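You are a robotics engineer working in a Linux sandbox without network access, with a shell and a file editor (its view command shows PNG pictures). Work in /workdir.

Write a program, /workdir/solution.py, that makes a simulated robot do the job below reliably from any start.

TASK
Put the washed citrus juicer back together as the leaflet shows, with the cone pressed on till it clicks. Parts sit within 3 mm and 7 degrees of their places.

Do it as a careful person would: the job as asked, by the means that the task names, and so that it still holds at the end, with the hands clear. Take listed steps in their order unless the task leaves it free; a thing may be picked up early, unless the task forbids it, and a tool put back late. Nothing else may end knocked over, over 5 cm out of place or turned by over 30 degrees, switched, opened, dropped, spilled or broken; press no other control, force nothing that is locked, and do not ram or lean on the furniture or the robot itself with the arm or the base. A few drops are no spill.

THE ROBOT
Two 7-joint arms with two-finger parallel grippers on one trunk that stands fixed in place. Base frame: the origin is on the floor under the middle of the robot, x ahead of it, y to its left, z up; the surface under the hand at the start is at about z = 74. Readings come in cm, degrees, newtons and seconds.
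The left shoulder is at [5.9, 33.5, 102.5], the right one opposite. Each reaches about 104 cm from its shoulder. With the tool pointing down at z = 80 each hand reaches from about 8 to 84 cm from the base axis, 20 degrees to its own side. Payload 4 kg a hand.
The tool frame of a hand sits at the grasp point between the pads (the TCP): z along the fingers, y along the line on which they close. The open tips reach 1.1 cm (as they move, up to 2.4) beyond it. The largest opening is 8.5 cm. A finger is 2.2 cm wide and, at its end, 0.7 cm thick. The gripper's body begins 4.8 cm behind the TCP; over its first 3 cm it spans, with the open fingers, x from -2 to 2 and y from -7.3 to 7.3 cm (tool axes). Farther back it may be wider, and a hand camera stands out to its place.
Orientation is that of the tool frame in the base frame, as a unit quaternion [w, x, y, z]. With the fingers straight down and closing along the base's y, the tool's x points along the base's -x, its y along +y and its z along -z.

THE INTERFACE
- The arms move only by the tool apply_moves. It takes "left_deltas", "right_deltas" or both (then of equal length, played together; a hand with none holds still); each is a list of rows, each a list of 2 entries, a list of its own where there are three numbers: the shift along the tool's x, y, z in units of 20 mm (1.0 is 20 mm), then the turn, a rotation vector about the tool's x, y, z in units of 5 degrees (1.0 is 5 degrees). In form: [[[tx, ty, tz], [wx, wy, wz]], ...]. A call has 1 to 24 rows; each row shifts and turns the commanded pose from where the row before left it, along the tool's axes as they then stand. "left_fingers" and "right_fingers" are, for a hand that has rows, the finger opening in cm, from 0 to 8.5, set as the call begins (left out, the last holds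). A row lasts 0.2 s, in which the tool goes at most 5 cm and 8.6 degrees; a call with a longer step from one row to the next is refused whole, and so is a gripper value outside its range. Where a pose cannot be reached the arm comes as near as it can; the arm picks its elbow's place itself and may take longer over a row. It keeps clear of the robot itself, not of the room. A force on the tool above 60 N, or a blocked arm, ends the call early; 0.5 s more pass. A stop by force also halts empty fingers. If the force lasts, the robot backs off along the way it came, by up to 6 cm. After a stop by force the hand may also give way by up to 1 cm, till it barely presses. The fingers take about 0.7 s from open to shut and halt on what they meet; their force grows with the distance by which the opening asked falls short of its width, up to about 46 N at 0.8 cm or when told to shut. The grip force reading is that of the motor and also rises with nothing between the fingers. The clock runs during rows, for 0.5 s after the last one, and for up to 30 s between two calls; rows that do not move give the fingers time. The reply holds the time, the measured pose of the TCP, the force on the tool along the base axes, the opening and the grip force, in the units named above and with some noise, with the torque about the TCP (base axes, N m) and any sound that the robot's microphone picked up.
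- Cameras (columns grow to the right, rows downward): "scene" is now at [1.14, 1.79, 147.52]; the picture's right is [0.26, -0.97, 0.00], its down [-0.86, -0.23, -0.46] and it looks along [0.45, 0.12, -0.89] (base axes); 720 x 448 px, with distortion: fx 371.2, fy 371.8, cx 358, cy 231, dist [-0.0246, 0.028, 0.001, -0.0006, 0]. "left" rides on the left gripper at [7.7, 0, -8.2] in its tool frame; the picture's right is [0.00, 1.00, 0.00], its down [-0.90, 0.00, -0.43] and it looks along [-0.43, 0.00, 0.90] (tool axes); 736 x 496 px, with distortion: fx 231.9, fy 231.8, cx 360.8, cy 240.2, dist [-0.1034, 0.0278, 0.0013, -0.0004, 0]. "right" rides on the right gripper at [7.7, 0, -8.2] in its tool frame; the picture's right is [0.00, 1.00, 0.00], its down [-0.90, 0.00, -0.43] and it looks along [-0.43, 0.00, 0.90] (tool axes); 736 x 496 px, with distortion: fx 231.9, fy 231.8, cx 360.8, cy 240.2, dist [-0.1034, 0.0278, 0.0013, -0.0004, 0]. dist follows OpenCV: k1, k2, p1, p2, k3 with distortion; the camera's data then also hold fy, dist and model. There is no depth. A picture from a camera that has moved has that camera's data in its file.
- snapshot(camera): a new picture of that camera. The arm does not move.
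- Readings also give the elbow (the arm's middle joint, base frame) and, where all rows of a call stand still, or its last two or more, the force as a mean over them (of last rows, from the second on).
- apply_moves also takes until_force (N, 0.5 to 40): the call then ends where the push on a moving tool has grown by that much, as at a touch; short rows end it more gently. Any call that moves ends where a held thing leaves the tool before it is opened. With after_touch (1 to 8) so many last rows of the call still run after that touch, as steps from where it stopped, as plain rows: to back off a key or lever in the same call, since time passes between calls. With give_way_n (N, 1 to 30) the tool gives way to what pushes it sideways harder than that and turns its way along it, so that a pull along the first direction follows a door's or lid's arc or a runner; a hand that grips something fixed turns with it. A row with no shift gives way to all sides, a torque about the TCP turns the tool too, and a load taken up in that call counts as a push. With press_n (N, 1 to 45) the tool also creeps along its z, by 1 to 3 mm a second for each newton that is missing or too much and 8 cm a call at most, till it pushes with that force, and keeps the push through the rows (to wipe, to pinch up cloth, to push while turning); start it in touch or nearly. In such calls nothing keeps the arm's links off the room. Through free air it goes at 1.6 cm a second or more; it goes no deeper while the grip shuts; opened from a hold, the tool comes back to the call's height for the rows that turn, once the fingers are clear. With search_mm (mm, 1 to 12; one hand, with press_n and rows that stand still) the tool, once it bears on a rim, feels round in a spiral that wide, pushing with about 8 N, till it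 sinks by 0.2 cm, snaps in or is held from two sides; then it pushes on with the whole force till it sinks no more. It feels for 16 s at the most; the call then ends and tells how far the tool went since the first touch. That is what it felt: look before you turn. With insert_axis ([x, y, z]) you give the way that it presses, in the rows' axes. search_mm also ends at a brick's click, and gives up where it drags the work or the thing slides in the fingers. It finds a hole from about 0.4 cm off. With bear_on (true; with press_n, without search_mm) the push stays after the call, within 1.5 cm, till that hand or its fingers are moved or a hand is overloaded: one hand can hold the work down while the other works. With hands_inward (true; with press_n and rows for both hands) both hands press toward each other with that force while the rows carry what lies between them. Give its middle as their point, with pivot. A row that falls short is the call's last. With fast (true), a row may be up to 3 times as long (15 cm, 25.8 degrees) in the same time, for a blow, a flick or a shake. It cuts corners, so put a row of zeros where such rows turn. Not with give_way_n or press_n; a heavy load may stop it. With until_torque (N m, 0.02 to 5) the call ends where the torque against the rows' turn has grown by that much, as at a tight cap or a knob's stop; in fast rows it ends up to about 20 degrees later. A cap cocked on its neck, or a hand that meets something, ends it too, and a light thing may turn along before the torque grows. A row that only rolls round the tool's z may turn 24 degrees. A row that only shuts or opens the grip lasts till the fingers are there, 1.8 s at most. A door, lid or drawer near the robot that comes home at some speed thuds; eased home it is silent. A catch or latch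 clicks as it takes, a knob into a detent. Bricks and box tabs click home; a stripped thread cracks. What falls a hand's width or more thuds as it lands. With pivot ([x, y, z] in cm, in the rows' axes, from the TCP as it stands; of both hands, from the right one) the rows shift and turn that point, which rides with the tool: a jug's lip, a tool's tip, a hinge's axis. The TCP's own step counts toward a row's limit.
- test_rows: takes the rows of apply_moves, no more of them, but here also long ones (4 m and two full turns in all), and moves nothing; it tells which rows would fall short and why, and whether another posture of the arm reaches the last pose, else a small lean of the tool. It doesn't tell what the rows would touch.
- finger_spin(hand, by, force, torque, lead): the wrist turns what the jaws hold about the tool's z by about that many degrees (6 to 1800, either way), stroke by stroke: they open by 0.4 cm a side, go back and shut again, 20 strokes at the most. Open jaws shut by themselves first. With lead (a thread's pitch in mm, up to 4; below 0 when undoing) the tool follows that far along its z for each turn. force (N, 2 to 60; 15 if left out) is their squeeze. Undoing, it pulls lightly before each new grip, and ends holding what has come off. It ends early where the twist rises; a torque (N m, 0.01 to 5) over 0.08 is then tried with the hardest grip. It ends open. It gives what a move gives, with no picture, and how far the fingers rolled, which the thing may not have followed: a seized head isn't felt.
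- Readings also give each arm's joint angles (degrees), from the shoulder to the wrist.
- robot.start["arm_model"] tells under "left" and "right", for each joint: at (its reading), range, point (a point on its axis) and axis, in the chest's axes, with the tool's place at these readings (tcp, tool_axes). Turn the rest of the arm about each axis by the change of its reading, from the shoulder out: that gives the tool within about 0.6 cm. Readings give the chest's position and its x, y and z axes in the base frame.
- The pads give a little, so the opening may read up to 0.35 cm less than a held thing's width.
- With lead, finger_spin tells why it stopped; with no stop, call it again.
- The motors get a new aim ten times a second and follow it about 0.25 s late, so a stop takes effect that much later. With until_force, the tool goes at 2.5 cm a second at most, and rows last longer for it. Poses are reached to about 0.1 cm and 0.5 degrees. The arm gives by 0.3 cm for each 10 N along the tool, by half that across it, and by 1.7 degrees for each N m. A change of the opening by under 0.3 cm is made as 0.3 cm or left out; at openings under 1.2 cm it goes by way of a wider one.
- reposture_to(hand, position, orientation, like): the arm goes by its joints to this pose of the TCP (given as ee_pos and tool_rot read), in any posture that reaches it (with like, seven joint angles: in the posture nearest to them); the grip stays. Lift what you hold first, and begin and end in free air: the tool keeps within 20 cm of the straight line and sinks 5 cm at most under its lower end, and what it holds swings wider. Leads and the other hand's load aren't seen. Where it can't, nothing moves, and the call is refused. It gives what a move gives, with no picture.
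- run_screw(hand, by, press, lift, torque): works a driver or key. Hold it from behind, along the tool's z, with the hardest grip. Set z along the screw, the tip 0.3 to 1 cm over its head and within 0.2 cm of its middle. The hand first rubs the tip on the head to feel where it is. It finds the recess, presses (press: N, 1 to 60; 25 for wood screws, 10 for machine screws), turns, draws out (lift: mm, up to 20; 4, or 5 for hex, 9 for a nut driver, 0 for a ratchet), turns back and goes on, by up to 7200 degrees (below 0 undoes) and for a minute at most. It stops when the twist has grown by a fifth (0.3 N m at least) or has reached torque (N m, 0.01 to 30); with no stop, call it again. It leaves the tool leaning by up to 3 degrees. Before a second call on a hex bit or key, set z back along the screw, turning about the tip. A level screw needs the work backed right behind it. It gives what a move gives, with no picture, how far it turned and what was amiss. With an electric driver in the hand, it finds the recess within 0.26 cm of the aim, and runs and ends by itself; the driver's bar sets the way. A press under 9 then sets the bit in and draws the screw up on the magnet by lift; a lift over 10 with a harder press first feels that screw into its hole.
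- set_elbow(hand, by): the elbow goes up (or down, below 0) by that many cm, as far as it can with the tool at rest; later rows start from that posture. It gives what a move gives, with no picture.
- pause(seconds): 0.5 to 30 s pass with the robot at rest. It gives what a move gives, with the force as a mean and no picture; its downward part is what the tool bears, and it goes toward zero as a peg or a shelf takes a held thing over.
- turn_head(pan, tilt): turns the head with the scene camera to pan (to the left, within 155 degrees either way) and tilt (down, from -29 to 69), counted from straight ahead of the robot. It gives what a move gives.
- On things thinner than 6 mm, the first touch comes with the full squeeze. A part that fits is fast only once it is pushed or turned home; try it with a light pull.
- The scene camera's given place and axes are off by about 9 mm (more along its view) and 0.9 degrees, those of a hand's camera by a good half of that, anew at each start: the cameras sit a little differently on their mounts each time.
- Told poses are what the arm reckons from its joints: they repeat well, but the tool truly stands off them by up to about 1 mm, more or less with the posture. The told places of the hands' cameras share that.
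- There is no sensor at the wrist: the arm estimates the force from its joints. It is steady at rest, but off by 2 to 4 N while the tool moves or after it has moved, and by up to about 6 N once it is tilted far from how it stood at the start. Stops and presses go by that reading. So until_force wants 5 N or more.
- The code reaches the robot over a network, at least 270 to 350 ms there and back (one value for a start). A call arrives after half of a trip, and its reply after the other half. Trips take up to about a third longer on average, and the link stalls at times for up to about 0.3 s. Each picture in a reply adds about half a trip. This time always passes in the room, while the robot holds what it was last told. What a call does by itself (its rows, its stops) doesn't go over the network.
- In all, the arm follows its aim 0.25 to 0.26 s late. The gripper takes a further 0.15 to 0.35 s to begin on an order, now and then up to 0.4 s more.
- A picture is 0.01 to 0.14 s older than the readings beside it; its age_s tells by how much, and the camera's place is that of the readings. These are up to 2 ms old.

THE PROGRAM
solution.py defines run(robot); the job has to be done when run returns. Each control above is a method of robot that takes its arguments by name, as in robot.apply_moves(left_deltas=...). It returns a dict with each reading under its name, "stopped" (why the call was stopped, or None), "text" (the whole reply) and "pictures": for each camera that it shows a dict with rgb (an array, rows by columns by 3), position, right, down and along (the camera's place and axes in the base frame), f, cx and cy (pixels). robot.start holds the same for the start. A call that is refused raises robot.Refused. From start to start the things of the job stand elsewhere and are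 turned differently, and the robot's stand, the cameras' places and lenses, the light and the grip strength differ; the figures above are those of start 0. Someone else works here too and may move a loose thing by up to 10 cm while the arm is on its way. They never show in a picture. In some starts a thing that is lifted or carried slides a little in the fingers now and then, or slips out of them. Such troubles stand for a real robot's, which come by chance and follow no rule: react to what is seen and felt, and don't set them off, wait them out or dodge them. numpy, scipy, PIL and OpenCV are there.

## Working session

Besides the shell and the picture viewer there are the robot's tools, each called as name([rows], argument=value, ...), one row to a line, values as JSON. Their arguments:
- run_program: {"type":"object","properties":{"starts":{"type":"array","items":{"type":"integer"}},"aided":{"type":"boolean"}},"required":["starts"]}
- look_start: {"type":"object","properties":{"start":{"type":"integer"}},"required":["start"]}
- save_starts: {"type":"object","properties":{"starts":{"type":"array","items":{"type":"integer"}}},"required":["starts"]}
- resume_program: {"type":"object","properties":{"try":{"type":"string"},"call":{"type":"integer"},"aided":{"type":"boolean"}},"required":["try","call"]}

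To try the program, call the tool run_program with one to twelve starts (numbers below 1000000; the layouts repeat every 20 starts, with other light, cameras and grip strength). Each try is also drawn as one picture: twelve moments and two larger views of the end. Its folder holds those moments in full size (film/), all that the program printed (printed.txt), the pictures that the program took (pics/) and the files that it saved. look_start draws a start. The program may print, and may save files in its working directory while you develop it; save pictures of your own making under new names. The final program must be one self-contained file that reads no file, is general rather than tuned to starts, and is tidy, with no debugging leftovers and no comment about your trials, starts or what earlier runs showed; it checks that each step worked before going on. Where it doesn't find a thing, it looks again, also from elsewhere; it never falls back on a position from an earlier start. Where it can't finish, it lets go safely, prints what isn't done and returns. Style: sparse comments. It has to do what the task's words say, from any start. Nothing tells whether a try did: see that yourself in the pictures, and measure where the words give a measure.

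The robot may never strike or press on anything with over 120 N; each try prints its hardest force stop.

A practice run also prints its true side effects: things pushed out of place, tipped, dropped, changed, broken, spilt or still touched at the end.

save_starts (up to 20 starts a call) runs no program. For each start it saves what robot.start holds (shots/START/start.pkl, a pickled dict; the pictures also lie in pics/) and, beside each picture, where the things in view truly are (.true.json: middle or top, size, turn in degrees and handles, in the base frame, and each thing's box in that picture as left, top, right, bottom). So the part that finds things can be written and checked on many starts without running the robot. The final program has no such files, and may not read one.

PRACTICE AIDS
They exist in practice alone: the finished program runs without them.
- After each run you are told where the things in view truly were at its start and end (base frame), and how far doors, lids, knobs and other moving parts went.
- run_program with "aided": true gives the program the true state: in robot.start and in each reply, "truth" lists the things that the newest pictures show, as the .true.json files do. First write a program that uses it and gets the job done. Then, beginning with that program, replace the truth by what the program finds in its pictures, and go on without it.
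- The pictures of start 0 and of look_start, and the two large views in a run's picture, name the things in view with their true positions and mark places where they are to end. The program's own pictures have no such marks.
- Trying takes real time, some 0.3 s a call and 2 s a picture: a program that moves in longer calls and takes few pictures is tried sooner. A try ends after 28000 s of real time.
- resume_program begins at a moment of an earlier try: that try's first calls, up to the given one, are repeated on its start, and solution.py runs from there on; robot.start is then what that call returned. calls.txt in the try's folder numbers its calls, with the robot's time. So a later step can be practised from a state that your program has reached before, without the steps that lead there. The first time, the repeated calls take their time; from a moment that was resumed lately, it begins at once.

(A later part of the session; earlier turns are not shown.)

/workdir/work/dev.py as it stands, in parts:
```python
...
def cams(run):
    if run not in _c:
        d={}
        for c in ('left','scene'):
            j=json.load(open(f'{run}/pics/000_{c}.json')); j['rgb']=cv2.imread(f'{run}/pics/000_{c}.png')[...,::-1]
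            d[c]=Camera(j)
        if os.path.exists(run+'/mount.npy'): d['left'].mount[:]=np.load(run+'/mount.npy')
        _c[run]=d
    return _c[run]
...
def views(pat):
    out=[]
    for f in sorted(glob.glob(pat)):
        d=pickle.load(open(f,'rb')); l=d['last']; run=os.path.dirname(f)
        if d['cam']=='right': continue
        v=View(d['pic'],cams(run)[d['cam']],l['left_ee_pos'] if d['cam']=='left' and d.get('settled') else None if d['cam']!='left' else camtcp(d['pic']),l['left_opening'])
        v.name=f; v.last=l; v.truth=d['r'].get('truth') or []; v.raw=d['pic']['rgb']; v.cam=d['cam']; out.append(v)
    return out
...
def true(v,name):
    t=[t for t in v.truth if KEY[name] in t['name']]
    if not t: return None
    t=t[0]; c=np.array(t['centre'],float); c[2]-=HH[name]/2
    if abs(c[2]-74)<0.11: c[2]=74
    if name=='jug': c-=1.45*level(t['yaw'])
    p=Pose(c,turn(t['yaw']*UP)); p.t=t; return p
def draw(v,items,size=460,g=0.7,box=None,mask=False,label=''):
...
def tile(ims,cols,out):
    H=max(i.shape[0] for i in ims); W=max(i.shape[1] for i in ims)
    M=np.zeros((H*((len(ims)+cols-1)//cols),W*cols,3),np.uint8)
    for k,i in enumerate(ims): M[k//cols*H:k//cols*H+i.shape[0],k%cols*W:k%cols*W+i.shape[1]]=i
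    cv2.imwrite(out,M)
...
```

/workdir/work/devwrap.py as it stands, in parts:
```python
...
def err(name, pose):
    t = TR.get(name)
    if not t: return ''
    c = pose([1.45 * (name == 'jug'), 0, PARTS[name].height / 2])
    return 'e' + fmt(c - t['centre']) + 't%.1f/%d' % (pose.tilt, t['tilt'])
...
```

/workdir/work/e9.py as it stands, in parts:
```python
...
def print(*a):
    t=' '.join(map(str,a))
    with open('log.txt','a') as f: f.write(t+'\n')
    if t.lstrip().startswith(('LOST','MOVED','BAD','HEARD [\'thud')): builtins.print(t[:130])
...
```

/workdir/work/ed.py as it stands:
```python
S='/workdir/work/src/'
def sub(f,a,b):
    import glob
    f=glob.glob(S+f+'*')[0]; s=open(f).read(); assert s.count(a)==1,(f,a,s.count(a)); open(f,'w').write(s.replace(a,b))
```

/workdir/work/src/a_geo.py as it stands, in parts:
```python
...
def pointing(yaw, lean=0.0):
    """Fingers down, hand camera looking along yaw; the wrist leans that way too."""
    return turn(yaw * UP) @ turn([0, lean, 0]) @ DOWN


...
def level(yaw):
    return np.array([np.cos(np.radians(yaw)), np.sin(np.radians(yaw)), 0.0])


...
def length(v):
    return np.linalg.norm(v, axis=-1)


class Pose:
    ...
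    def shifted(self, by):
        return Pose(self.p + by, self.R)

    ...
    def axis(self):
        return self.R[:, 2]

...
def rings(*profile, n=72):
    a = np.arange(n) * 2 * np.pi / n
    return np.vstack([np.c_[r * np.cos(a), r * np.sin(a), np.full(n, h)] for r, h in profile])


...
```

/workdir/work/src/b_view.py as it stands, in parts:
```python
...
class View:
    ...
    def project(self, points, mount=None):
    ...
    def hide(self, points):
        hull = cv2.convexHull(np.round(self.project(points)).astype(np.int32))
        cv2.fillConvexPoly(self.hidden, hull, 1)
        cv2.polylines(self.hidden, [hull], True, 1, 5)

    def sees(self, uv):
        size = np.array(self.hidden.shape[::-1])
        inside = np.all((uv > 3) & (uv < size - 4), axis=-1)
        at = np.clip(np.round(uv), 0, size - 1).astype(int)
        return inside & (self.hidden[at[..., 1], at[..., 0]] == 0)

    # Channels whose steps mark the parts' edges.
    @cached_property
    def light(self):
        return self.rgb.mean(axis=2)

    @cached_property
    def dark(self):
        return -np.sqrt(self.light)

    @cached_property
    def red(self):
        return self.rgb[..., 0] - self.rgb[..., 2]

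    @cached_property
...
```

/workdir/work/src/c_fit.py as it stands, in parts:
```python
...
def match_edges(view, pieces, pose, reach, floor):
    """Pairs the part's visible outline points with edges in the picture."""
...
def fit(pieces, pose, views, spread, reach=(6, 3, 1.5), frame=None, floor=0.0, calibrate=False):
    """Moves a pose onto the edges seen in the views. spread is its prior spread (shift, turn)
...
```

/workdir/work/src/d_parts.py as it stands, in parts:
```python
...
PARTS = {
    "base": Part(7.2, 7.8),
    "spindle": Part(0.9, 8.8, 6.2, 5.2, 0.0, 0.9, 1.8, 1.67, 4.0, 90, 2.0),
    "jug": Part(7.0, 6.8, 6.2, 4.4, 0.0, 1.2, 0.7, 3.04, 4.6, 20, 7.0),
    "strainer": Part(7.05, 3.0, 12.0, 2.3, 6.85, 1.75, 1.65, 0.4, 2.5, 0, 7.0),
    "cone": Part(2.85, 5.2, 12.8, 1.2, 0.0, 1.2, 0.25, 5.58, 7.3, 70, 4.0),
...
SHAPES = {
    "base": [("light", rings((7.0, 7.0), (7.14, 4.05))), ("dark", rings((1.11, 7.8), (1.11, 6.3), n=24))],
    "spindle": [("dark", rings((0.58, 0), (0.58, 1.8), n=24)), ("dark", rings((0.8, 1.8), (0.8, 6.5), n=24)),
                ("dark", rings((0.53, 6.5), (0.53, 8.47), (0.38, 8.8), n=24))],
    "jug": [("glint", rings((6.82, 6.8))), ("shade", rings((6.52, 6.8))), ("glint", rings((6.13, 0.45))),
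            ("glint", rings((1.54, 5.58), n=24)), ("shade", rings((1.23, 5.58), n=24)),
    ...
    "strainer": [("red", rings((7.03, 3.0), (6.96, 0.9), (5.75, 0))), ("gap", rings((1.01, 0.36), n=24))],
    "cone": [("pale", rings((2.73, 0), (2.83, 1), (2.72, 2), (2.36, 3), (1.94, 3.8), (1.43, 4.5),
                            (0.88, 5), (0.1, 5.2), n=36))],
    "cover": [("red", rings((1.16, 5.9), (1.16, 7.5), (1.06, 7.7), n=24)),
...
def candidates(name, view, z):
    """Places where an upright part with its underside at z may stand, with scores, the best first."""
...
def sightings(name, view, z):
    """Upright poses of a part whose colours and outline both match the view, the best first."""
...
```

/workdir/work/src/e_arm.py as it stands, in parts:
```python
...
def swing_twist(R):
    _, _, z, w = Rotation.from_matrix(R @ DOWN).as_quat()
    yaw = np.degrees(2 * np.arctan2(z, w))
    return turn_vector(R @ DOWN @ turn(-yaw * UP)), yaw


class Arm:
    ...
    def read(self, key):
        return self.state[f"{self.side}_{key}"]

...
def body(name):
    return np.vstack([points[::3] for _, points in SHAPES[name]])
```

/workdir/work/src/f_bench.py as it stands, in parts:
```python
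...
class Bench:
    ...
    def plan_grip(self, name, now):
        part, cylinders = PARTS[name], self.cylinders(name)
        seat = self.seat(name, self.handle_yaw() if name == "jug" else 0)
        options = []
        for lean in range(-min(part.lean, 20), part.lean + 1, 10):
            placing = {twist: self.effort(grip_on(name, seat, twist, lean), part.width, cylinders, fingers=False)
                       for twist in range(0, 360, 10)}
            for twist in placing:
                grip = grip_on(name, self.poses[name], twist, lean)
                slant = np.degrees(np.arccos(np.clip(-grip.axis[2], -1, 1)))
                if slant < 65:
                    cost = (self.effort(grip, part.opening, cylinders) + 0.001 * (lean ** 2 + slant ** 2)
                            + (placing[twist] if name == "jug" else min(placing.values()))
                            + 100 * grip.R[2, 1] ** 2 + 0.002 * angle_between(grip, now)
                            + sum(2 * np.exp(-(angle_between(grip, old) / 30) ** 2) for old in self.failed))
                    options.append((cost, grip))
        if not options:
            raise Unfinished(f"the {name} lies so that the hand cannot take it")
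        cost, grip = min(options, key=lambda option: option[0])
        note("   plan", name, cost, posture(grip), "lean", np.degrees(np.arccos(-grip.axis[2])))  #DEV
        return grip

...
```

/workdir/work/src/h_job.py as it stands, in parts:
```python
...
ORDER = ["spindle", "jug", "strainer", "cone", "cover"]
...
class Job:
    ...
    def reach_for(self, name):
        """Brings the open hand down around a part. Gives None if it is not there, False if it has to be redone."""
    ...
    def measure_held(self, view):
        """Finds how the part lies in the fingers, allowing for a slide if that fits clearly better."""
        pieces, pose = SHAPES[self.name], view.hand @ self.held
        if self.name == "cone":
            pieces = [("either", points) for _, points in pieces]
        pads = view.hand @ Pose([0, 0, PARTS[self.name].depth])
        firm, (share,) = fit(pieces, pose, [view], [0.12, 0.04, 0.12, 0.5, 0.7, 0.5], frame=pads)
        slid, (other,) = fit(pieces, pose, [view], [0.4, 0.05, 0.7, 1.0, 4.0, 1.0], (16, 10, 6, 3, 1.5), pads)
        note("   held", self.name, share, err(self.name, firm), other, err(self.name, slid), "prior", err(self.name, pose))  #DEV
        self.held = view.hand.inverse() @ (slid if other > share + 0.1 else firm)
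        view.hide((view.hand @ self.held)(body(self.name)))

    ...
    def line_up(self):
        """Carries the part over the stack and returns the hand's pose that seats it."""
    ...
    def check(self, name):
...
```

```bash
cd /workdir; for s in 6 8; do echo == $s; grep -v -E "spot|plan|survey|press" runs/013_start$s/log.txt | cut -c1-170 | sed 's/^\( *[0-9]*\) *[0-9.]* */\1 /'; done
```

```text
== 6
  5 calibrated [-0.59 -0.23 0.10 0.13 0.26 -0.13] [0.99 0.96 0.92 0.99] e[0.06 -0.06 0.00]t0.0/0
  7 track spindle 0.98 e[0.03 -0.10 0.07]t0.2/0
  8 track spindle 0.87 e[0.19 -0.16 0.15]t0.3/0
  8 shut spindle 1.67
  9 held spindle 0.68 e[-0.00 -0.03 0.12]t1.0/0 0.68 e[0.02 -0.04 0.14]t1.7/0 prior e[0.04 -0.03 0.31]t0.1/0
  9 stack base 0.85 e[0.14 -0.07 0.01]t0.0/0 shift [0.07 -0.02 0.01]
  9 trim [-0.14 -0.10]
  9 trim [0.04 0.03]
  9 sink True 1.58 [-0.06 -0.01] [-1.70 0.00 0.60]
  9 trim [-0.06 -0.00]
  9 trim [0.03 -0.02]
  9 sink True 1.40 [-0.06 0.02] [-2.70 1.00 1.80]
  9 trim [-0.13 -0.00]
  9 trim [-0.02 0.03]
  9 sink True 1.22 [-0.13 -0.01] [-2.50 0.20 -1.20]
  9 trim [-0.17 -0.00]
  9 trim [0.07 -0.02]
  9 sink True 0.08 [-0.09 0.05] [-0.80 0.80 1.40]
 10 check spindle 0.81 [0.01 -0.03 0.22] 0.98 e[0.12 0.01 0.22]t1.0/0
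 12 track jug 0.88 e[0.02 -0.16 -0.00]t0.1/0
 13 track jug 0.78 e[0.02 -0.15 -0.04]t0.2/0
 13 shut jug 3.00
 13 DROPPED jug [28.55 -16.56 86.99] 
 15 track jug 0.86 e[-0.05 -0.14 0.03]t0.1/0
 16 track jug 0.77 e[-0.07 -0.12 -0.01]t0.2/0
 16 shut jug 3.00
 17 held jug 0.67 e[0.04 -0.11 -0.00]t1.7/2 0.67 e[0.03 -0.11 -0.01]t1.8/2 prior e[0.08 -0.09 0.37]t0.1/2
 17 stack base 1.00 e[0.05 -0.00 0.00]t0.0/0 shift [0.01 0.07 0.00]
 17 trim [0.01 -0.01]
 17 trim [-0.01 -0.02]
 17 sink True 0.02 [0.03 -0.05] [0.50 0.70 0.50]
 18 check jug 0.41 [-0.05 -0.09 0.00] 1.51 e[-0.12 -0.23 -0.04]t1.5/0
 20 track strainer 0.95 e[-0.12 -0.05 -0.02]t0.5/0
 21 track strainer 0.06 e[0.65 -8.09 -0.02]t0.5/0
 21 AGAIN strainer
 23 track strainer 0.96 e[-0.09 -0.00 -0.00]t0.6/0
 24 track strainer 0.91 e[-0.13 -0.02 -0.00]t0.4/0
 24 shut strainer 0.46
 25 held strainer 0.89 e[-0.06 0.02 -0.01]t0.1/1 0.89 e[-0.06 0.02 -0.00]t0.1/1 prior e[0.09 0.06 0.04]t0.3/1
 25 stack base 0.92 e[0.04 -0.05 -0.02]t0.0/0 shift [-0.01 -0.05 -0.02]
 25 trim [0.02 0.00]
 25 trim [-0.01 0.01]
 25 sink True -0.12 [0.13 0.02] [1.10 0.80 -0.20]
 26 check strainer 0.83 [0.08 -0.01 -0.05] 0.64 e[-0.07 -0.07 -0.05]t0.6/0
 28 track cone 0.79 e[0.08 -0.03 -0.02]t0.1/0
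 29 track cone 0.59 e[0.05 -0.07 0.02]t0.4/0
 29 shut cone 5.55
 30 held cone 0.66 e[0.10 -0.03 0.05]t0.5/0 0.73 e[0.09 -0.03 0.04]t2.7/0 prior e[0.20 0.01 -0.06]t0.1/0
 30 stack strainer 0.67 e[0.04 -0.06 0.02]t0.0/0 shift [0.20 -0.01 0.02]
 30 trim [-0.04 -0.02]
 30 trim [-0.04 -0.01]
 30 sink True 0.08 [-0.05 -0.06] [0.60 -0.70 1.60]
 31 check cone 0.45 [-0.02 0.02 0.11] 2.58 e[0.02 -0.09 0.11]t2.6/0
 31 heard snap
 32 SEARCH cover
 35 track cover 0.75 e[0.04 0.08 0.03]t0.6/0
 36 track cover 0.69 e[0.03 0.06 0.13]t0.6/0
 36 shut cover 2.36
 37 held cover 0.67 e[0.02 0.01 0.01]t0.2/1 0.62 e[0.03 0.02 -0.02]t0.3/1 prior e[-0.03 0.02 -0.07]t0.2/1
 37 stack strainer 1.00 e[0.09 -0.02 0.01]t0.0/0 shift [-0.05 0.04 0.01]
 37 trim [0.08 0.04]
 37 trim [0.05 -0.07]
 37 sink True 0.06 [0.09 -0.09] [-0.50 1.30 0.50]
 38 check cover 0.65 [0.13 -0.61 0.22] 3.47 e[0.01 -0.30 0.26]t3.5/0
 38 end cpu 18.67 calls 166.00
== 8
  5 calibrated [0.19 -0.40 -0.72 -0.13 0.57 -0.07] [0.86 0.99 0.95 0.93] e[-0.02 0.02 0.00]t0.0/0
  7 track spindle 1.00 e[-0.03 -0.06 0.03]t0.1/0
  8 track spindle 0.82 e[0.18 0.01 0.12]t0.3/0
  8 shut spindle 1.67
  9 held spindle 0.65 e[-0.06 -0.14 0.06]t0.3/0 0.56 e[-0.12 -0.15 -0.18]t1.8/0 prior e[-0.04 -0.09 0.03]t0.1/0
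  9 stack base 0.89 e[0.03 0.06 0.02]t0.0/0 shift [0.04 0.04 0.02]
  9 trim [-0.06 -0.05]
  9 trim [-0.05 0.05]
  9 sink True 0.06 [-0.10 -0.09] [-2.20 -1.40 2.10]
 10 check spindle 0.81 [-0.17 0.12 0.04] 1.06 e[-0.16 -0.03 0.04]t1.1/0
 12 track jug 0.90 e[-0.06 -0.03 -0.00]t0.3/0
 13 track jug 0.79 e[-0.03 -0.04 0.01]t0.1/0
 13 shut jug 3.09
 14 held jug 0.67 e[0.00 -0.14 0.02]t0.3/0 0.67 e[0.00 -0.14 0.02]t0.3/0 prior e[-0.01 -0.11 0.00]t0.1/0
 14 stack base 1.00 e[-0.05 0.04 0.01]t0.0/0 shift [-0.08 0.18 0.01]
 14 trim [0.05 0.05]
 14 trim [-0.09 0.04]
 14 sink True 0.02 [-0.02 -0.04] [0.30 -1.50 3.10]
 15 check jug 0.45 [-0.16 -0.05 -0.05] 2.09 e[-0.24 -0.28 -0.11]t2.1/0
 17 track strainer 0.97 e[-0.06 -0.01 -0.01]t0.7/0
 18 track strainer 0.96 e[-0.03 -0.05 0.03]t0.6/0
 18 shut strainer 0.44
 19 held strainer 0.87 e[-0.13 -0.01 -0.01]t0.4/1 0.87 e[-0.13 -0.01 -0.01]t0.4/1 prior e[-0.03 -0.00 0.00]t0.3/1
 19 stack base 0.30 e[0.26 -0.33 0.01]t0.0/0 shift [0.31 -0.37 0.01]
 19 MOVED stack
 20 held strainer 0.90 e[-0.11 0.08 0.01]t0.2/1 0.90 e[-0.11 0.07 0.01]t0.2/1 prior e[-0.10 0.08 0.01]t0.2/1
 20 stack base 0.32 e[0.18 -0.29 0.00]t0.0/0 shift [0.24 -0.29 0.00]
 20 MOVED stack
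 20 SEARCH base
 22 held strainer 0.85 e[0.03 0.13 -0.04]t0.2/1 0.85 e[0.03 0.13 -0.03]t0.3/1 prior e[0.06 0.13 -0.05]t0.2/1
 22 stack base 0.96 e[0.04 0.04 -0.02]t0.0/0 shift [-0.54 -0.15 -0.02]
 22 trim [-0.02 -0.10]
 22 trim [0.04 0.03]
 22 sink True 0.10 [0.04 -0.02] [-1.60 1.30 3.30]
 23 check strainer 0.86 [0.09 0.04 -0.01] 0.50 e[-0.08 0.07 -0.01]t0.5/0
 25 track cone 0.80 e[0.02 0.00 0.04]t0.2/0
 26 track cone 0.65 e[0.01 -0.02 0.06]t0.2/0
 26 shut cone 5.61
 27 held cone 0.76 e[-0.00 -0.02 0.06]t0.3/1 0.80 e[-0.04 0.03 0.04]t3.8/1 prior e[0.02 -0.00 0.04]t0.5/1
 27 stack strainer 0.80 e[-0.01 -0.02 0.02]t0.0/0 shift [0.15 -0.06 0.02]
 27 trim [-0.06 -0.01]
 27 trim [-0.00 -0.03]
 27 sink True 0.07 [-0.04 -0.05] [0.50 -0.30 2.70]
 28 check cone 0.34 [-0.06 -0.40 0.33] 2.57 e[0.23 -0.36 0.32]t2.6/0
 28 heard snap
 30 track cover 0.78 e[-0.08 0.05 0.03]t0.9/0
 31 track cover 0.79 e[-0.05 0.02 0.14]t0.3/0
 31 shut cover 2.41
 32 held cover 0.54 e[-0.12 0.03 -0.07]t0.6/1 0.50 e[-0.13 0.04 -0.09]t0.8/1 prior e[-0.13 -0.05 -0.02]t0.3/1
 32 stack strainer 0.98 e[-0.06 0.03 0.01]t0.0/0 shift [-0.14 0.04 0.01]
 32 trim [0.15 -0.01]
 32 trim [0.02 -0.08]
 32 sink True -0.04 [0.09 0.05] [-1.00 -1.40 0.20]
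 33 check cover 0.67 [0.43 -0.34 0.22] 3.47 e[0.04 -0.22 0.26]t3.5/0
 33 end cpu 17.81 calls 129.00
```

```bash
cd /workdir; echo == 10; grep -v -E "spot|survey|press|trim" runs/013_start10/log.txt | cut -c1-170 | sed 's/^\( *[0-9]*\) *[0-9.]* */\1 /' | head -48; for s in 1 2 7; do echo == $s; grep -E "held cone|held spindle|check|stack " runs/013_start$s/log.txt | cut -c1-170 | sed 's/^\( *[0-9]*\) *[0-9.]* */\1 /'; done
```

```text
== 10
  5 calibrated [-0.38 -0.07 -0.29 0.05 0.08 0.12] [0.96 0.97 0.87 0.98] e[-0.06 0.05 0.00]t0.0/0
  5 plan spindle 0.40 [-7.94 36.28 42.99 229.52] lean 10.00
  6 plan spindle 0.29 [-8.17 36.01 42.83 229.69] lean 10.00
  7 track spindle 0.95 e[-0.04 -0.05 0.01]t0.3/0
  8 track spindle 0.84 e[0.03 0.06 0.03]t0.2/0
  8 shut spindle 1.67
  9 held spindle 0.79 e[-0.18 -0.14 -0.06]t0.4/0 0.86 e[-0.27 -0.27 -0.16]t1.4/0 prior e[-0.11 -0.03 -0.02]t0.1/0
  9 stack base 0.89 e[-0.02 0.06 -0.01]t0.0/0 shift [0.04 0.01 -0.01]
  9 sink True 1.57 [0.02 0.06] [-0.90 1.40 -2.80]
  9 sink True 1.45 [0.01 -0.06] [-2.20 0.20 -0.70]
  9 sink True 1.49 [-0.05 -0.02] [-1.30 0.50 -1.50]
  9 sink True 1.50 [0.00 -0.09] [-0.10 0.20 -0.30]
  9 sink True 1.48 [-0.06 -0.01] [-0.10 1.10 1.40]
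  9 sink True 1.47 [0.01 -0.10] [-0.60 2.00 -1.50]
  9 sink True 1.46 [0.01 -0.05] [-0.20 -0.50 -1.20]
  9 MISSED spindle the spindle did not go down to its seat
 10 held spindle 0.59 e[-0.26 0.05 -0.10]t0.2/1 0.59 e[-0.23 0.05 -0.33]t2.6/1 prior e[-0.27 0.05 -0.12]t0.2/1
 10 stack base 0.81 e[-0.04 0.02 -0.00]t0.0/0 shift [-0.02 -0.05 -0.00]
 10 sink True -0.02 [-0.17 0.04] [-1.40 0.60 1.20]
 11 check spindle 0.75 [0.16 0.08 -0.04] 1.42 e[-0.18 0.02 -0.04]t1.4/0
 11 plan jug 0.06 [-45.47 46.93 42.83 184.70] lean 0.00
 12 plan jug 0.02 [-48.04 47.53 43.24 186.96] lean 0.00
 13 track jug 0.82 e[-0.09 0.01 -0.05]t0.2/0
 14 track jug 0.73 e[-0.08 0.03 -0.02]t0.3/0
 14 shut jug 3.07
 15 held jug 0.69 e[-0.08 -0.13 0.04]t0.2/0 0.68 e[-0.08 -0.13 0.04]t0.2/0 prior e[-0.10 -0.15 -0.03]t0.0/0
 15 stack base 1.00 e[-0.04 -0.13 0.01]t0.0/0 shift [0.30 -0.05 0.01]
 15 sink True 0.03 [0.10 0.10] [1.70 -0.20 -0.70]
 16 check jug 0.49 [0.04 0.02 0.01] 0.64 e[-0.06 -0.05 0.01]t0.6/0
 16 plan strainer 0.04 [-0.82 46.71 40.75 160.82] lean 0.00
 17 plan strainer 0.04 [-0.76 46.62 40.68 160.76] lean 0.00
 18 track strainer 0.97 e[0.02 0.02 -0.05]t0.4/0
 18 TOUCHED strainer [-0.07 0.06 2.57]
 18 AGAIN strainer
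 18 plan strainer 0.32 [7.68 42.69 38.05 82.69] lean 0.39
 19 plan strainer 0.18 [7.97 42.52 37.77 82.03] lean 0.00
 20 track strainer 0.97 e[0.03 0.00 -0.07]t0.2/0
 21 track strainer 0.97 e[0.05 -0.01 -0.05]t0.2/0
 21 shut strainer 0.43
 22 held strainer 0.80 e[0.02 0.01 -0.11]t0.4/1 0.80 e[0.02 0.01 -0.12]t0.4/1 prior e[0.03 0.02 -0.10]t0.5/1
 22 stack base 0.94 e[0.01 0.03 -0.00]t0.0/0 shift [0.05 0.06 -0.00]
 22 sink True -0.06 [-0.00 -0.01] [-0.70 0.40 -0.40]
 23 check strainer 0.90 [0.01 -0.00 -0.08] 0.50 e[0.02 0.02 -0.08]t0.5/0
 23 plan cone 0.97 [-3.74 36.08 47.56 169.12] lean 20.00
 24 plan cone 0.82 [-4.03 36.30 47.75 169.29] lean 20.00
 25 track cone 0.86 e[-0.07 -0.00 0.01]t0.2/0
 26 track cone 0.47 e[-0.05 0.07 0.07]t0.1/0
 26 shut cone 5.61
== 1
 11 held spindle 0.87 e[-0.07 -0.12 -0.00]t0.3/0 0.81 e[-0.16 -0.25 -0.22]t0.6/0 prior e[-0.03 -0.01 0.02]t0.2/0
 11 stack base 0.87 e[0.11 0.08 -0.03]t0.0/0 shift [0.06 -0.01 -0.03]
 12 check spindle 0.82 [-0.09 -0.04 -0.08] 0.26 e[0.04 -0.04 -0.08]t0.3/0
 19 stack base 1.00 e[0.06 0.09 0.00]t0.0/0 shift [-0.05 0.11 0.00]
 20 check jug 0.54 [-0.06 -0.02 0.01] 0.18 e[0.06 -0.06 0.01]t0.2/0
 30 stack base 0.94 e[0.07 0.08 -0.02]t0.0/0 shift [0.01 -0.01 -0.02]
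 31 check strainer 0.86 [0.04 0.01 -0.03] 0.67 e[0.11 0.07 -0.03]t0.7/0
 35 held cone 0.76 e[0.05 0.03 0.01]t0.4/0 0.77 e[0.04 0.04 0.01]t2.9/0 prior e[0.04 0.06 -0.03]t0.1/0
 35 stack strainer 0.74 e[0.07 0.05 0.03]t0.0/0 shift [0.00 -0.03 0.03]
 36 check cone 0.41 [0.18 -0.08 0.36] 1.77 e[0.23 0.05 0.36]t1.8/0
 40 stack strainer 1.00 e[0.06 0.07 0.01]t0.0/0 shift [-0.01 0.02 0.01]
 41 check cover 0.79 [-0.01 0.01 0.01] 0.64 e[0.00 0.15 0.06]t0.6/0
== 2
  9 held spindle 0.78 e[-0.12 0.00 -0.01]t0.4/0 0.84 e[-0.15 0.01 -0.05]t0.9/0 prior e[0.04 -0.03 -0.03]t0.1/0
  9 stack base 0.81 e[0.09 0.02 0.01]t0.0/0 shift [0.08 0.03 0.01]
 10 check spindle 0.81 [0.09 -0.11 0.12] 0.67 e[0.13 -0.07 0.12]t0.7/0
 14 stack base 1.00 e[-0.00 0.07 -0.01]t0.0/0 shift [-0.10 0.05 -0.01]
 15 check jug 0.41 [-0.03 0.01 0.02] 0.73 e[0.00 -0.06 0.03]t0.7/0
 19 stack base 0.93 e[-0.00 0.04 -0.00]t0.0/0 shift [0.00 -0.02 -0.00]
 20 check strainer 0.90 [-0.05 -0.07 0.02] 0.66 e[-0.05 0.06 0.02]t0.7/0
 24 held cone 0.74 e[-0.03 0.05 0.01]t0.4/0 0.86 e[-0.03 0.05 0.01]t3.0/0 prior e[-0.03 0.00 -0.03]t0.2/0
 24 stack strainer 0.64 e[0.00 0.04 0.04]t0.0/0 shift [0.00 -0.10 0.04]
 25 check cone 0.31 [0.05 0.09 0.19] 1.51 e[0.12 0.05 0.19]t1.5/0
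 29 stack strainer 0.99 e[-0.02 0.12 0.01]t0.0/0 shift [-0.02 0.08 0.01]
 30 check cover 0.65 [0.09 0.02 0.02] 0.86 e[-0.06 0.08 0.07]t0.9/0
== 7
 11 held spindle 0.75 e[-0.11 0.14 0.00]t0.1/0 0.76 e[-0.20 0.22 -0.29]t1.3/0 prior e[-0.02 0.03 0.01]t0.1/0
 11 stack base 0.85 e[0.00 -0.01 0.00]t0.0/0 shift [0.04 -0.01 0.00]
 12 check spindle 0.82 [-0.18 -0.08 0.00] 0.75 e[-0.13 0.08 -0.00]t0.8/0
 16 stack base 1.00 e[-0.04 0.01 0.01]t0.0/0 shift [-0.04 -0.18 0.01]
 17 check jug 0.41 [0.02 0.03 0.10] 2.61 e[-0.05 0.05 0.16]t2.6/0
 21 stack base 0.88 e[-0.06 0.01 -0.01]t0.0/0 shift [-0.02 -0.00 -0.01]
 22 check strainer 0.89 [0.07 -0.00 -0.01] 0.42 e[-0.08 0.00 -0.01]t0.4/0
 26 held cone 0.77 e[-0.02 -0.04 -0.01]t0.1/0 0.83 e[-0.01 -0.04 -0.01]t2.8/0 prior e[0.02 -0.02 -0.07]t0.3/0
 26 stack strainer 0.72 e[-0.07 -0.08 0.06]t0.0/0 shift [0.09 -0.09 0.06]
 27 check cone 0.49 [-0.08 0.11 0.02] 2.58 e[0.06 -0.00 0.02]t2.6/0
 31 stack strainer 0.97 e[-0.09 -0.00 0.03]t0.0/0 shift [-0.02 0.07 0.03]
 32 check cover 0.72 [0.06 -0.04 0.06] 0.30 e[-0.03 0.04 0.11]t0.3/0
```

```bash
cd /workdir; cat > work/u1.py <<'E'
exec(open('/workdir/work/dev.py').read())
ims=[]
for r,n in (('10','09'),('2','09'),('8','09')):
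    v=views(f'runs/013_start{r}/snap_{n}*')[0]
    sp=true(v,'spindle'); b=true(v,'base')
    c=v.project(sp([0,0,1.5]))
    ims.append(draw(v,[(SHAPES['spindle'],sp),(SHAPES['base'][1:],b)],size=520,box=(c[0],c[1],75)))
for n in ('19','22'):
    v=views(f'runs/013_start8/snap_{n}*')[0]
    ims.append(draw(v,[(SHAPES['base'][:1],true(v,'base'))],size=520))
v=views(f'runs/013_start6/snap_38*')[0]
ims.append(draw(v,[(SHAPES['cover'],true(v,'cover'))],size=520))
tile(ims,3,'work/a.png')
E
python work/u1.py
```

```text
(no output)
```

View /workdir/work/a.png

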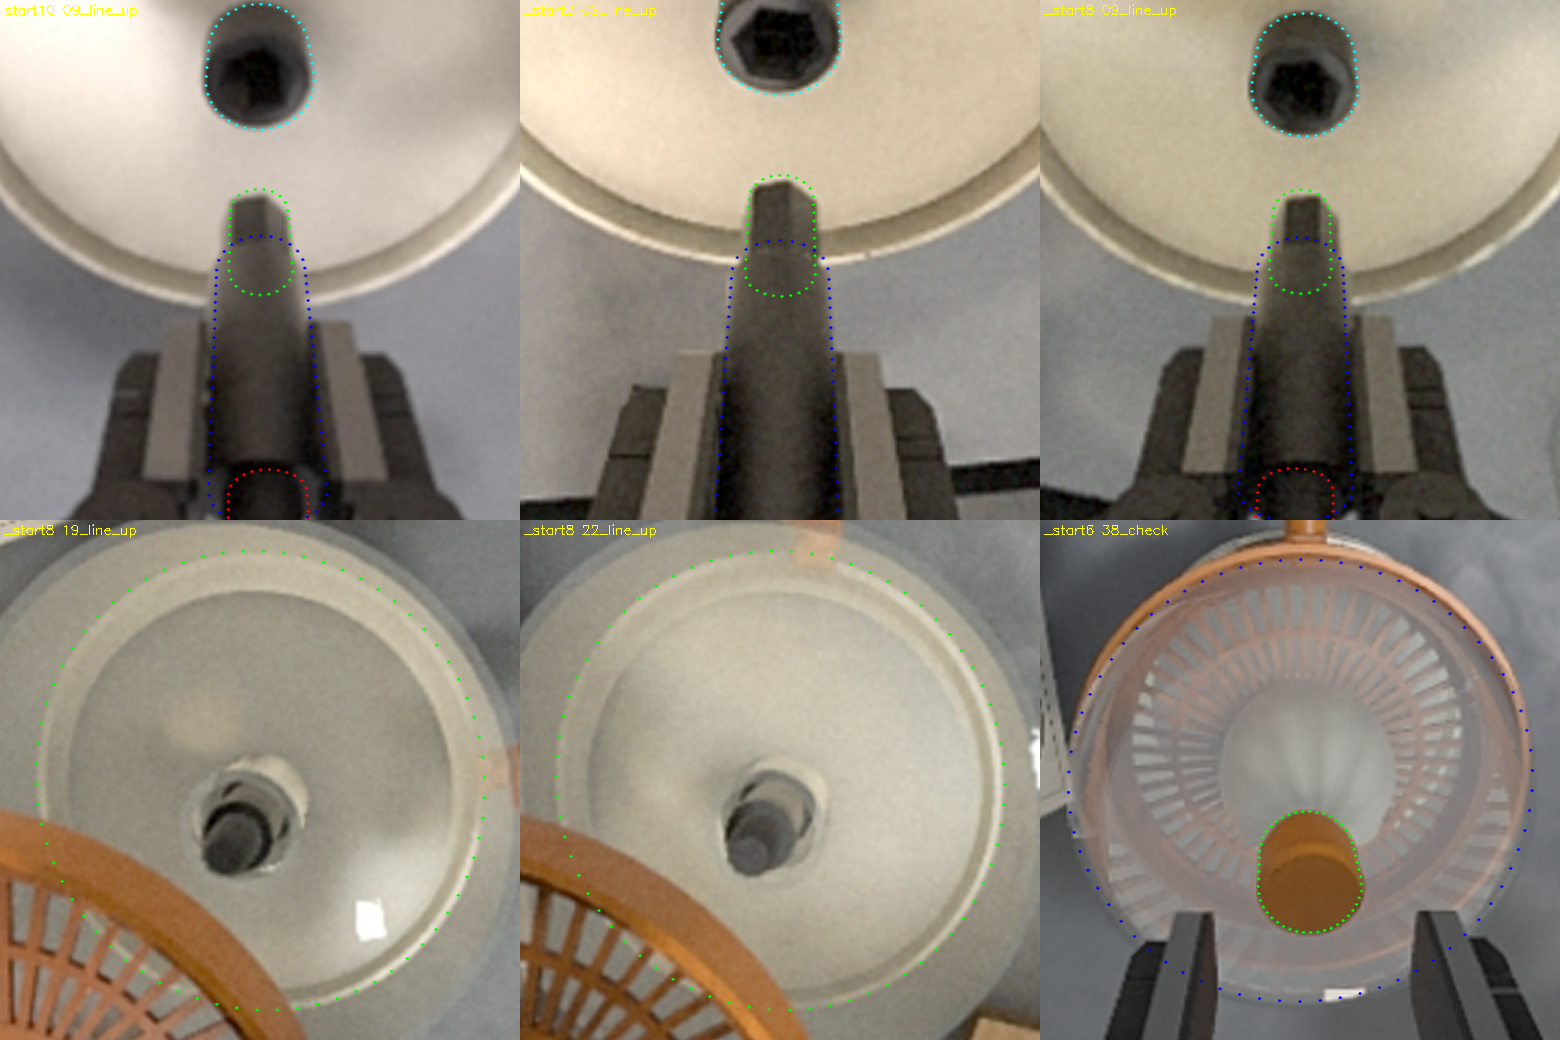

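```bash
cd /workdir; sed -i 's/c-=1.45\*level/c-=1.35*level/' work/dev.py; sed -i 's/pose(\[1.45/pose([1.35/' work/devwrap.py; cat >> work/dev.py <<'E'
def heldname(v):
    o=v.last['left_opening']
    for n in ORDER:
        if abs(o-PARTS[n].width)<0.15: return n
def lineups(name,pat='runs/01[2-9]_*/snap*line_up.pkl'):
    return [v for v in views(pat) if v.cam=='left' and heldname(v)==name and true(v,name) is not None]
def fwd(v,e):
    y=swing_twist(v.hand.R)[1]; return np.array([e@level(y),e@level(y+90),e[2]])
def mid(name,p): return p([0,0,PARTS[name].height/2])
def stat(tag,E):
    E=np.array(E); print(f'{tag:28s} n={len(E)} mean',E.mean(0),'sd',E.std(0),'min',E.min(0),'max',E.max(0))
E
cat > work/u2.py <<'E'
exec(open('/workdir/work/dev.py').read())
V=lineups('spindle')
B=[]
for tag,pc in (('rim',SHAPES['base'][:1]),('socket',SHAPES['base'][1:]),('both',SHAPES['base'])):
    E=[]
    for v in V:
        v.hide(true(v,'spindle')(body('spindle'))); t=true(v,'base')
        p,(s,)=fit(pc,t,[v],[.4,.4,.03,0,0,0],(6,3,1.5)); E.append(np.r_[fwd(v,p.p-t.p),s])
    stat('base '+tag,E); B=B or E
V=lineups('spindle')
for r0,z0,r1 in ((.58,0,.58),(.5,0,.56),(.46,0,.56),(.42,0,.55)):
    pc=[("dark", rings((r0, z0),(r1,0.15),(r1, 1.8), n=24))]+SHAPES['spindle'][1:]
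    for sp in ([0.12, 0.04, 0.12, 0.5, 0.7, 0.5],[0.4, 0.05, 0.7, 1.0, 4.0, 1.0]):
        E=[]
        for v,b in zip(V,B):
            t=true(v,'spindle'); p,(s,)=fit(pc,t,[v],sp,frame=v.hand@Pose([0,0,.9]))
            E.append(np.r_[fwd(v,p.p-t.p)-b[:3],p.tilt,s])
        stat(f'spindle {r0} {r1} {sp[0]}',E)
V=lineups('strainer')
for v in V: v.hide(true(v,'strainer')(body('strainer')))
rim=SHAPES['base'][0][1]; sp=[(c,Pose([0,0,6.2])(p)) for c,p in SHAPES['spindle'][1:]]
for tag,pc in (('light',[('light',rim)]),('glint',[('glint',rim)]),('spindle',sp),('glint+sp',[('glint',rim)]+sp)):
  for reach in ((10,6,3,1.5),(4,2.5,1.5)):
    E=[]
    for v in V:
        t=true(v,'base'); p,(s,)=fit(pc,t.shifted([.1,-.1,0]),[v],[.4,.4,.03,0,0,0],reach); E.append(np.r_[fwd(v,p.p-t.p),s])
    stat(f'base/jug {tag} {reach[0]}',E)
E
python work/u2.py
```

```text
base rim                     n=8 mean [-0.07 -0.02  0.01  0.81] sd [0.06 0.03 0.02 0.03] min [-0.15 -0.06 -0.03  0.76] max [0.03 0.03 0.04 0.84]
base socket                  n=8 mean [-0.06 -0.02 -0.    1.  ] sd [0.06 0.03 0.01 0.  ] min [-0.16 -0.06 -0.01  1.  ] max [0.04 0.03 0.01 1.  ]
base both                    n=8 mean [-0.06 -0.02  0.    0.85] sd [0.06 0.03 0.02 0.04] min [-0.16 -0.06 -0.03  0.8 ] max [0.04 0.03 0.03 0.91]
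spindle 0.58 0.58 0.12       n=8 mean [0.23 0.03 0.01 0.39 0.74] sd [0.06 0.05 0.04 0.14 0.1 ] min [ 0.13 -0.04 -0.04  0.17  0.58] max [0.32 0.11 0.07 0.6  0.86]
spindle 0.58 0.58 0.4        n=8 mean [ 0.31  0.03 -0.07  1.05  0.74] sd [0.09 0.05 0.11 0.43 0.1 ] min [ 0.2  -0.04 -0.22  0.25  0.56] max [0.45 0.13 0.14 1.58 0.85]
spindle 0.5 0.56 0.12        n=8 mean [0.16 0.03 0.01 0.33 0.72] sd [0.06 0.05 0.04 0.12 0.08] min [ 0.09 -0.03 -0.05  0.16  0.58] max [0.27 0.13 0.08 0.55 0.79]
spindle 0.5 0.56 0.4         n=8 mean [ 0.23  0.03 -0.08  0.79  0.72] sd [0.08 0.06 0.11 0.56 0.09] min [ 0.12 -0.04 -0.23  0.21  0.57] max [0.36 0.15 0.13 2.05 0.86]
spindle 0.46 0.56 0.12       n=8 mean [0.12 0.03 0.01 0.34 0.72] sd [0.06 0.05 0.05 0.16 0.07] min [ 0.06 -0.03 -0.06  0.1   0.59] max [0.24 0.13 0.09 0.64 0.81]
spindle 0.46 0.56 0.4        n=8 mean [ 0.19  0.03 -0.08  0.79  0.72] sd [0.08 0.06 0.11 0.72 0.09] min [ 0.08 -0.04 -0.23  0.03  0.57] max [0.32 0.15 0.13 2.42 0.88]
spindle 0.42 0.55 0.12       n=8 mean [ 0.12  0.03 -0.01  0.34  0.71] sd [0.07 0.05 0.06 0.18 0.08] min [ 0.05 -0.04 -0.12  0.06  0.59] max [0.23 0.13 0.09 0.68 0.82]
spindle 0.42 0.55 0.4        n=8 mean [ 0.17  0.03 -0.08  0.9   0.71] sd [0.08 0.06 0.11 0.73 0.09] min [ 0.06 -0.04 -0.23  0.27  0.55] max [0.29 0.16 0.13 2.57 0.88]
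base/jug light 10            n=9 mean [-0.04  0.04 -0.01  0.79] sd [0.13 0.13 0.01 0.25] min [-0.32 -0.1  -0.02  0.32] max [0.06 0.28 0.01 0.96]
base/jug light 4             n=9 mean [ 0.04 -0.02 -0.01  0.92] sd [0.03 0.04 0.   0.03] min [-0.05 -0.1  -0.02  0.86] max [ 0.07  0.04 -0.01  0.96]
base/jug glint 10            n=9 mean [-0.04  0.04 -0.01  0.81] sd [0.12 0.13 0.01 0.24] min [-0.3  -0.09 -0.02  0.36] max [0.06 0.29 0.01 0.96]
base/jug glint 4             n=9 mean [ 0.04 -0.02 -0.01  0.94] sd [0.03 0.04 0.   0.02] min [-0.05 -0.09 -0.02  0.9 ] max [ 0.07  0.04 -0.01  0.96]
base/jug spindle 10          n=9 mean [-0.05  0.01  0.    0.49] sd [0.09 0.06 0.   0.06] min [-0.3  -0.08 -0.    0.37] max [0.04 0.14 0.   0.57]
base/jug spindle 4           n=9 mean [-0.01 -0.    0.    0.49] sd [0.04 0.04 0.   0.07] min [-0.07 -0.08 -0.    0.32] max [0.05 0.05 0.   0.56]
base/jug glint+sp 10         n=9 mean [ 0.03 -0.02 -0.01  0.78] sd [0.03 0.04 0.   0.02] min [-0.05 -0.1  -0.02  0.76] max [ 0.07  0.04 -0.01  0.82]
base/jug glint+sp 4          n=9 mean [ 0.03 -0.02 -0.01  0.79] sd [0.03 0.04 0.   0.02] min [-0.05 -0.1  -0.02  0.76] max [ 0.07  0.04 -0.01  0.82]
```

```bash
cd /workdir; cat > work/u3.py <<'E'
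exec(open('/workdir/work/dev.py').read())
H=lineups('cone')+[v for v in views('runs/01[01]_start*/snap*motor_cone.pkl') if heldname(v)=='cone' and os.path.exists(os.path.dirname(v.name)+'/mount.npy')]
H=[v for v in H if true(v,'cone').t['tilt']<2]
A=[v for v in views('runs/01[23]_*/snap*reach_for.pkl') if abs(v.last['left_opening']-7.3)<.2 and v.hand.p[2]<90]
C=[v for v in views('runs/01[23]_*/snap*check.pkl') if abs(v.last['left_opening']-7)<.2]
print(len(H),len(A),len(C))
hs=np.array([0,0.4,1,2,3,3.8,4.5,5,5.2]); r=np.array([2.73,2.77,2.83,2.72,2.36,1.94,1.43,.88,.1])
mk=lambda r,ch:[(ch,rings(*zip(r,hs),n=36))]
def report(r):
  for tag,V,ch in (('held',H,'either'),('near pale',A,'pale'),('near either',A,'either'),('check',C,'either')):
    for sp in ([.3,.3,.03,.2,.2,0],[0.4,0.4,0.7,1,4,0]):
        E=[]
        for v in V:
            t=true(v,'cone'); p,(s,)=fit(mk(r,ch),t,[v],sp,frame=Pose(t([0,0,1.2]),pointing(swing_twist(v.hand.R)[1])))
            E.append(np.r_[fwd(v,p.p-t.p),fwd(v,p.axis)[0]*57,s])
        stat(f'{tag} {sp[2]}',E)
report(r)
for it in range(4):
    rows=[];rhs=[]
    VV=H+A+C
    for k,v in enumerate(VV):
        t=true(v,'cone'); p,_=fit(mk(r,'either'),t,[v],[.15,.15,.03,.2,.2,0])
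        s,e,n,real=match_edges(v,mk(r,'either'),p,2.5,0)
        s,e,n=s[real],e[real],n[real]; uv=v.project(p(s)); res=((e-uv)*n).sum(1)
        rad=s*(1,1,0); rad/=length(rad)[:,None]+1e-9
        J=lambda d:((v.project(p(s)+0.01*d)-uv)*n).sum(1)/0.01
        W=np.array([np.interp(s[:,2],hs,np.eye(len(hs))[i]) for i in range(len(hs))]).T*J(rad@p.R.T)[:,None]
        X=np.zeros((len(s),2*len(VV))); X[:,2*k]=J(np.array([1,0,0])); X[:,2*k+1]=J(np.array([0,1,0]))
        w=1/np.sqrt(1+(res/.8)**2)
        rows.append(np.c_[W,X]*w[:,None]); rhs.append(res*w)
        P=np.zeros((2,len(hs)+2*len(VV))); P[0,len(hs)+2*k]=P[1,len(hs)+2*k+1]=40; rows.append(P); rhs.append(-40*(p.p-t.p)[:2])
    rows.append(np.c_[np.eye(len(hs))*30,np.zeros((len(hs),2*len(VV)))]); rhs.append(np.zeros(len(hs)))
    d=np.linalg.lstsq(np.vstack(rows),np.concatenate(rhs),rcond=None)[0]; r=r+d[:len(hs)]; print(r)
report(r)
E
python work/u3.py
```

```text
15 14 7
held 0.03                    n=15 mean [-0.03  0.01  0.    0.01  0.7 ] sd [0.08 0.04 0.02 0.02 0.06] min [-0.15 -0.09 -0.02 -0.04  0.56] max [0.16 0.08 0.03 0.03 0.79]
held 0.7                     n=15 mean [-0.09  0.01  0.01  1.2   0.74] sd [0.09 0.05 0.05 1.92 0.07] min [-0.23 -0.1  -0.11 -1.61  0.61] max [0.14 0.08 0.06 3.77 0.85]
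near pale 0.03               n=14 mean [0.01 0.01 0.01 0.   0.66] sd [0.06 0.05 0.01 0.02 0.11] min [-0.09 -0.06 -0.01 -0.03  0.47] max [0.11 0.13 0.04 0.03 0.82]
near pale 0.7                n=14 mean [-0.04  0.01  0.04  0.38  0.69] sd [0.06 0.05 0.03 1.9  0.1 ] min [-0.13 -0.06 -0.03 -2.44  0.49] max [0.08 0.12 0.1  3.34 0.84]
near either 0.03             n=14 mean [0.01 0.02 0.01 0.01 0.75] sd [0.06 0.05 0.01 0.03 0.06] min [-0.09 -0.05 -0.02 -0.04  0.66] max [0.1  0.13 0.03 0.04 0.82]
near either 0.7              n=14 mean [-0.04  0.02  0.03  0.67  0.78] sd [0.07 0.05 0.03 1.97 0.06] min [-0.16 -0.06 -0.03 -1.73  0.66] max [0.08 0.12 0.09 3.43 0.87]
check 0.03                   n=7 mean [ 0.01 -0.01  0.01  0.01  0.74] sd [0.02 0.05 0.01 0.01 0.04] min [-0.01 -0.11  0.   -0.01  0.68] max [0.05 0.05 0.02 0.03 0.81]
check 0.7                    n=7 mean [-0.02 -0.02  0.1  -0.98  0.77] sd [0.03 0.06 0.06 1.65 0.04] min [-0.06 -0.14  0.04 -3.52  0.7 ] max [0.05 0.06 0.2  0.9  0.82]
[2.75 2.82 2.84 2.72 2.37 1.94 1.42 0.85 0.15]
[2.75 2.83 2.83 2.72 2.38 1.95 1.42 0.84 0.2 ]
[2.74 2.83 2.83 2.72 2.38 1.95 1.42 0.83 0.27]
[2.74 2.83 2.83 2.72 2.39 1.95 1.42 0.83 0.36]
held 0.03                    n=15 mean [-0.01  0.01  0.    0.02  0.76] sd [0.07 0.04 0.01 0.02 0.05] min [-0.13 -0.1  -0.02 -0.01  0.68] max [0.18 0.06 0.03 0.04 0.84]
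held 0.7                     n=15 mean [-0.06  0.   -0.01  1.5   0.79] sd [0.08 0.04 0.04 1.34 0.07] min [-0.2  -0.1  -0.1  -1.05  0.62] max [0.16 0.07 0.06 4.01 0.87]
near pale 0.03               n=14 mean [0.03 0.01 0.01 0.   0.7 ] sd [0.06 0.05 0.01 0.02 0.1 ] min [-0.07 -0.05 -0.01 -0.02  0.55] max [0.11 0.13 0.04 0.03 0.86]
near pale 0.7                n=14 mean [-0.01  0.01  0.02  0.37  0.73] sd [0.06 0.05 0.03 1.5  0.1 ] min [-0.08 -0.06 -0.06 -1.8   0.6 ] max [0.1  0.12 0.07 2.79 0.87]
near either 0.03             n=14 mean [0.03 0.02 0.01 0.01 0.8 ] sd [0.06 0.05 0.02 0.02 0.05] min [-0.07 -0.05 -0.02 -0.02  0.7 ] max [0.1  0.13 0.05 0.04 0.88]
near either 0.7              n=14 mean [-0.    0.01  0.02  0.48  0.82] sd [0.06 0.05 0.04 1.47 0.04] min [-0.1  -0.05 -0.07 -1.99  0.74] max [0.1  0.12 0.07 3.04 0.91]
check 0.03                   n=7 mean [ 0.03 -0.01  0.01  0.01  0.78] sd [0.02 0.05 0.01 0.02 0.04] min [ 0.   -0.12 -0.   -0.02  0.69] max [0.07 0.05 0.02 0.03 0.83]
check 0.7                    n=7 mean [ 0.01 -0.01  0.07 -0.6   0.79] sd [0.04 0.06 0.05 1.46 0.05] min [-0.04 -0.15  0.02 -2.35  0.69] max [0.07 0.06 0.15 2.25 0.85]
```

```bash
cd /workdir; python - <<'E'
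exec(open('/workdir/work/ed.py').read())
sub('d','''[("pale", rings((2.73, 0), (2.83, 1), (2.72, 2), (2.36, 3), (1.94, 3.8), (1.43, 4.5),
                            (0.88, 5), (0.1, 5.2), n=36))]''','''[("either", rings((2.74, 0), (2.83, 0.4), (2.83, 1), (2.72, 2), (2.39, 3), (1.95, 3.8), (1.42, 4.5),
                              (0.83, 5), (0.3, 5.2), n=36))]''')
sub('d','''[("dark", rings((0.58, 0), (0.58, 1.8), n=24)), ("dark", rings((0.8, 1.8), (0.8, 6.5), n=24)),
''','''[("dark", rings((0.43, 0), (0.55, 0.2), (0.56, 1.8), n=24)),
                ("dark", rings((0.8, 1.8), (0.8, 6.5), n=24)),
''')
sub('b','''    @cached_property
    def pale(self):
        return 2 * self.red + 0.3 * self.light

''','')
sub('h','''        if self.name == "cone":
            pieces = [("either", points) for _, points in pieces]
''','')
sub('f','np.degrees(np.arccos(-grip.axis[2])))  #DEV','180 - grip.tilt)  #DEV')
sub('f','slant = np.degrees(np.arccos(np.clip(-grip.axis[2], -1, 1)))','slant = 180 - grip.tilt')
E
cat > work/u4.py <<'E'
exec(open('/workdir/work/dev.py').read())
V=[v for v in views('runs/01[23]_*/snap*reach_for.pkl') if abs(v.last['left_opening']-5)<.15 and v.hand.p[2]>92]
ims=[]
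for v in V:
    v.camera.slack=.15; t=true(v,'cover')
    c=[(round(s,2),round(length(p-t.p),1)) for s,p in candidates('cover',v,74)]
    sh=[fit([pc],t,[v],[.2,.2,0,0,0,0],(2.5,1.5))[1][0] for pc in SHAPES['cover']]
    print(v.name[5:24],c,np.array(sh),[(round(s,2),round(length(p.p-t.p),1)) for s,p in sightings('cover',v,74)])
    ims.append(draw(v,[(SHAPES['cover'],t)],size=300))
tile(ims,5,'work/a.png')
E
python work/u4.py | sed 's/np.float64//g'
```

```text
012_start0/snap_33_ [((0.73), (0.2)), ((0.69), (13.4)), ((0.59), (28.5)), ((0.56), (25.7))] [1.   0.48] [((0.37), (0.0))]
012_start0/snap_36_ [((0.7), (13.0)), ((0.53), (16.9)), ((0.53), (25.1)), ((0.38), (22.0))] [0.87 0.47] []
012_start0/snap_38_ [((1.02), (0.0)), ((0.48), (22.7)), ((0.44), (27.8)), ((0.39), (33.6))] [0.71 0.51] [((0.53), (0.1))]
013_start1/snap_37_ [((1.02), (0.1)), ((0.4), (10.4)), ((0.37), (35.0)), ((0.33), (16.9))] [0.97 0.53] [((0.58), (0.1))]
013_start10/snap_29 [((0.67), (0.1))] [1.   0.53] [((0.34), (0.0))]
013_start2/snap_26_ [((0.85), (0.1)), ((0.48), (19.1)), ((0.43), (37.4)), ((0.4), (22.1))] [1.   0.46] [((0.53), (0.2))]
013_start6/snap_32_ [((0.56), (17.2)), ((0.45), (27.1)), ((0.45), (31.9)), ((0.43), (40.2))] [0.84 0.64] []
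013_start6/snap_34_ [((1.02), (0.1)), ((0.56), (22.9)), ((0.46), (31.0)), ((0.43), (27.9))] [0.87 0.5 ] [((0.56), (0.2))]
013_start7/snap_28_ [((0.59), (0.1)), ((0.5), (35.0)), ((0.48), (13.6)), ((0.43), (30.2))] [0.97 0.41] [((0.25), (0.1))]
013_start8/snap_29_ [((0.71), (0.2))] [0.71 0.46] [((0.37), (0.0))]
```

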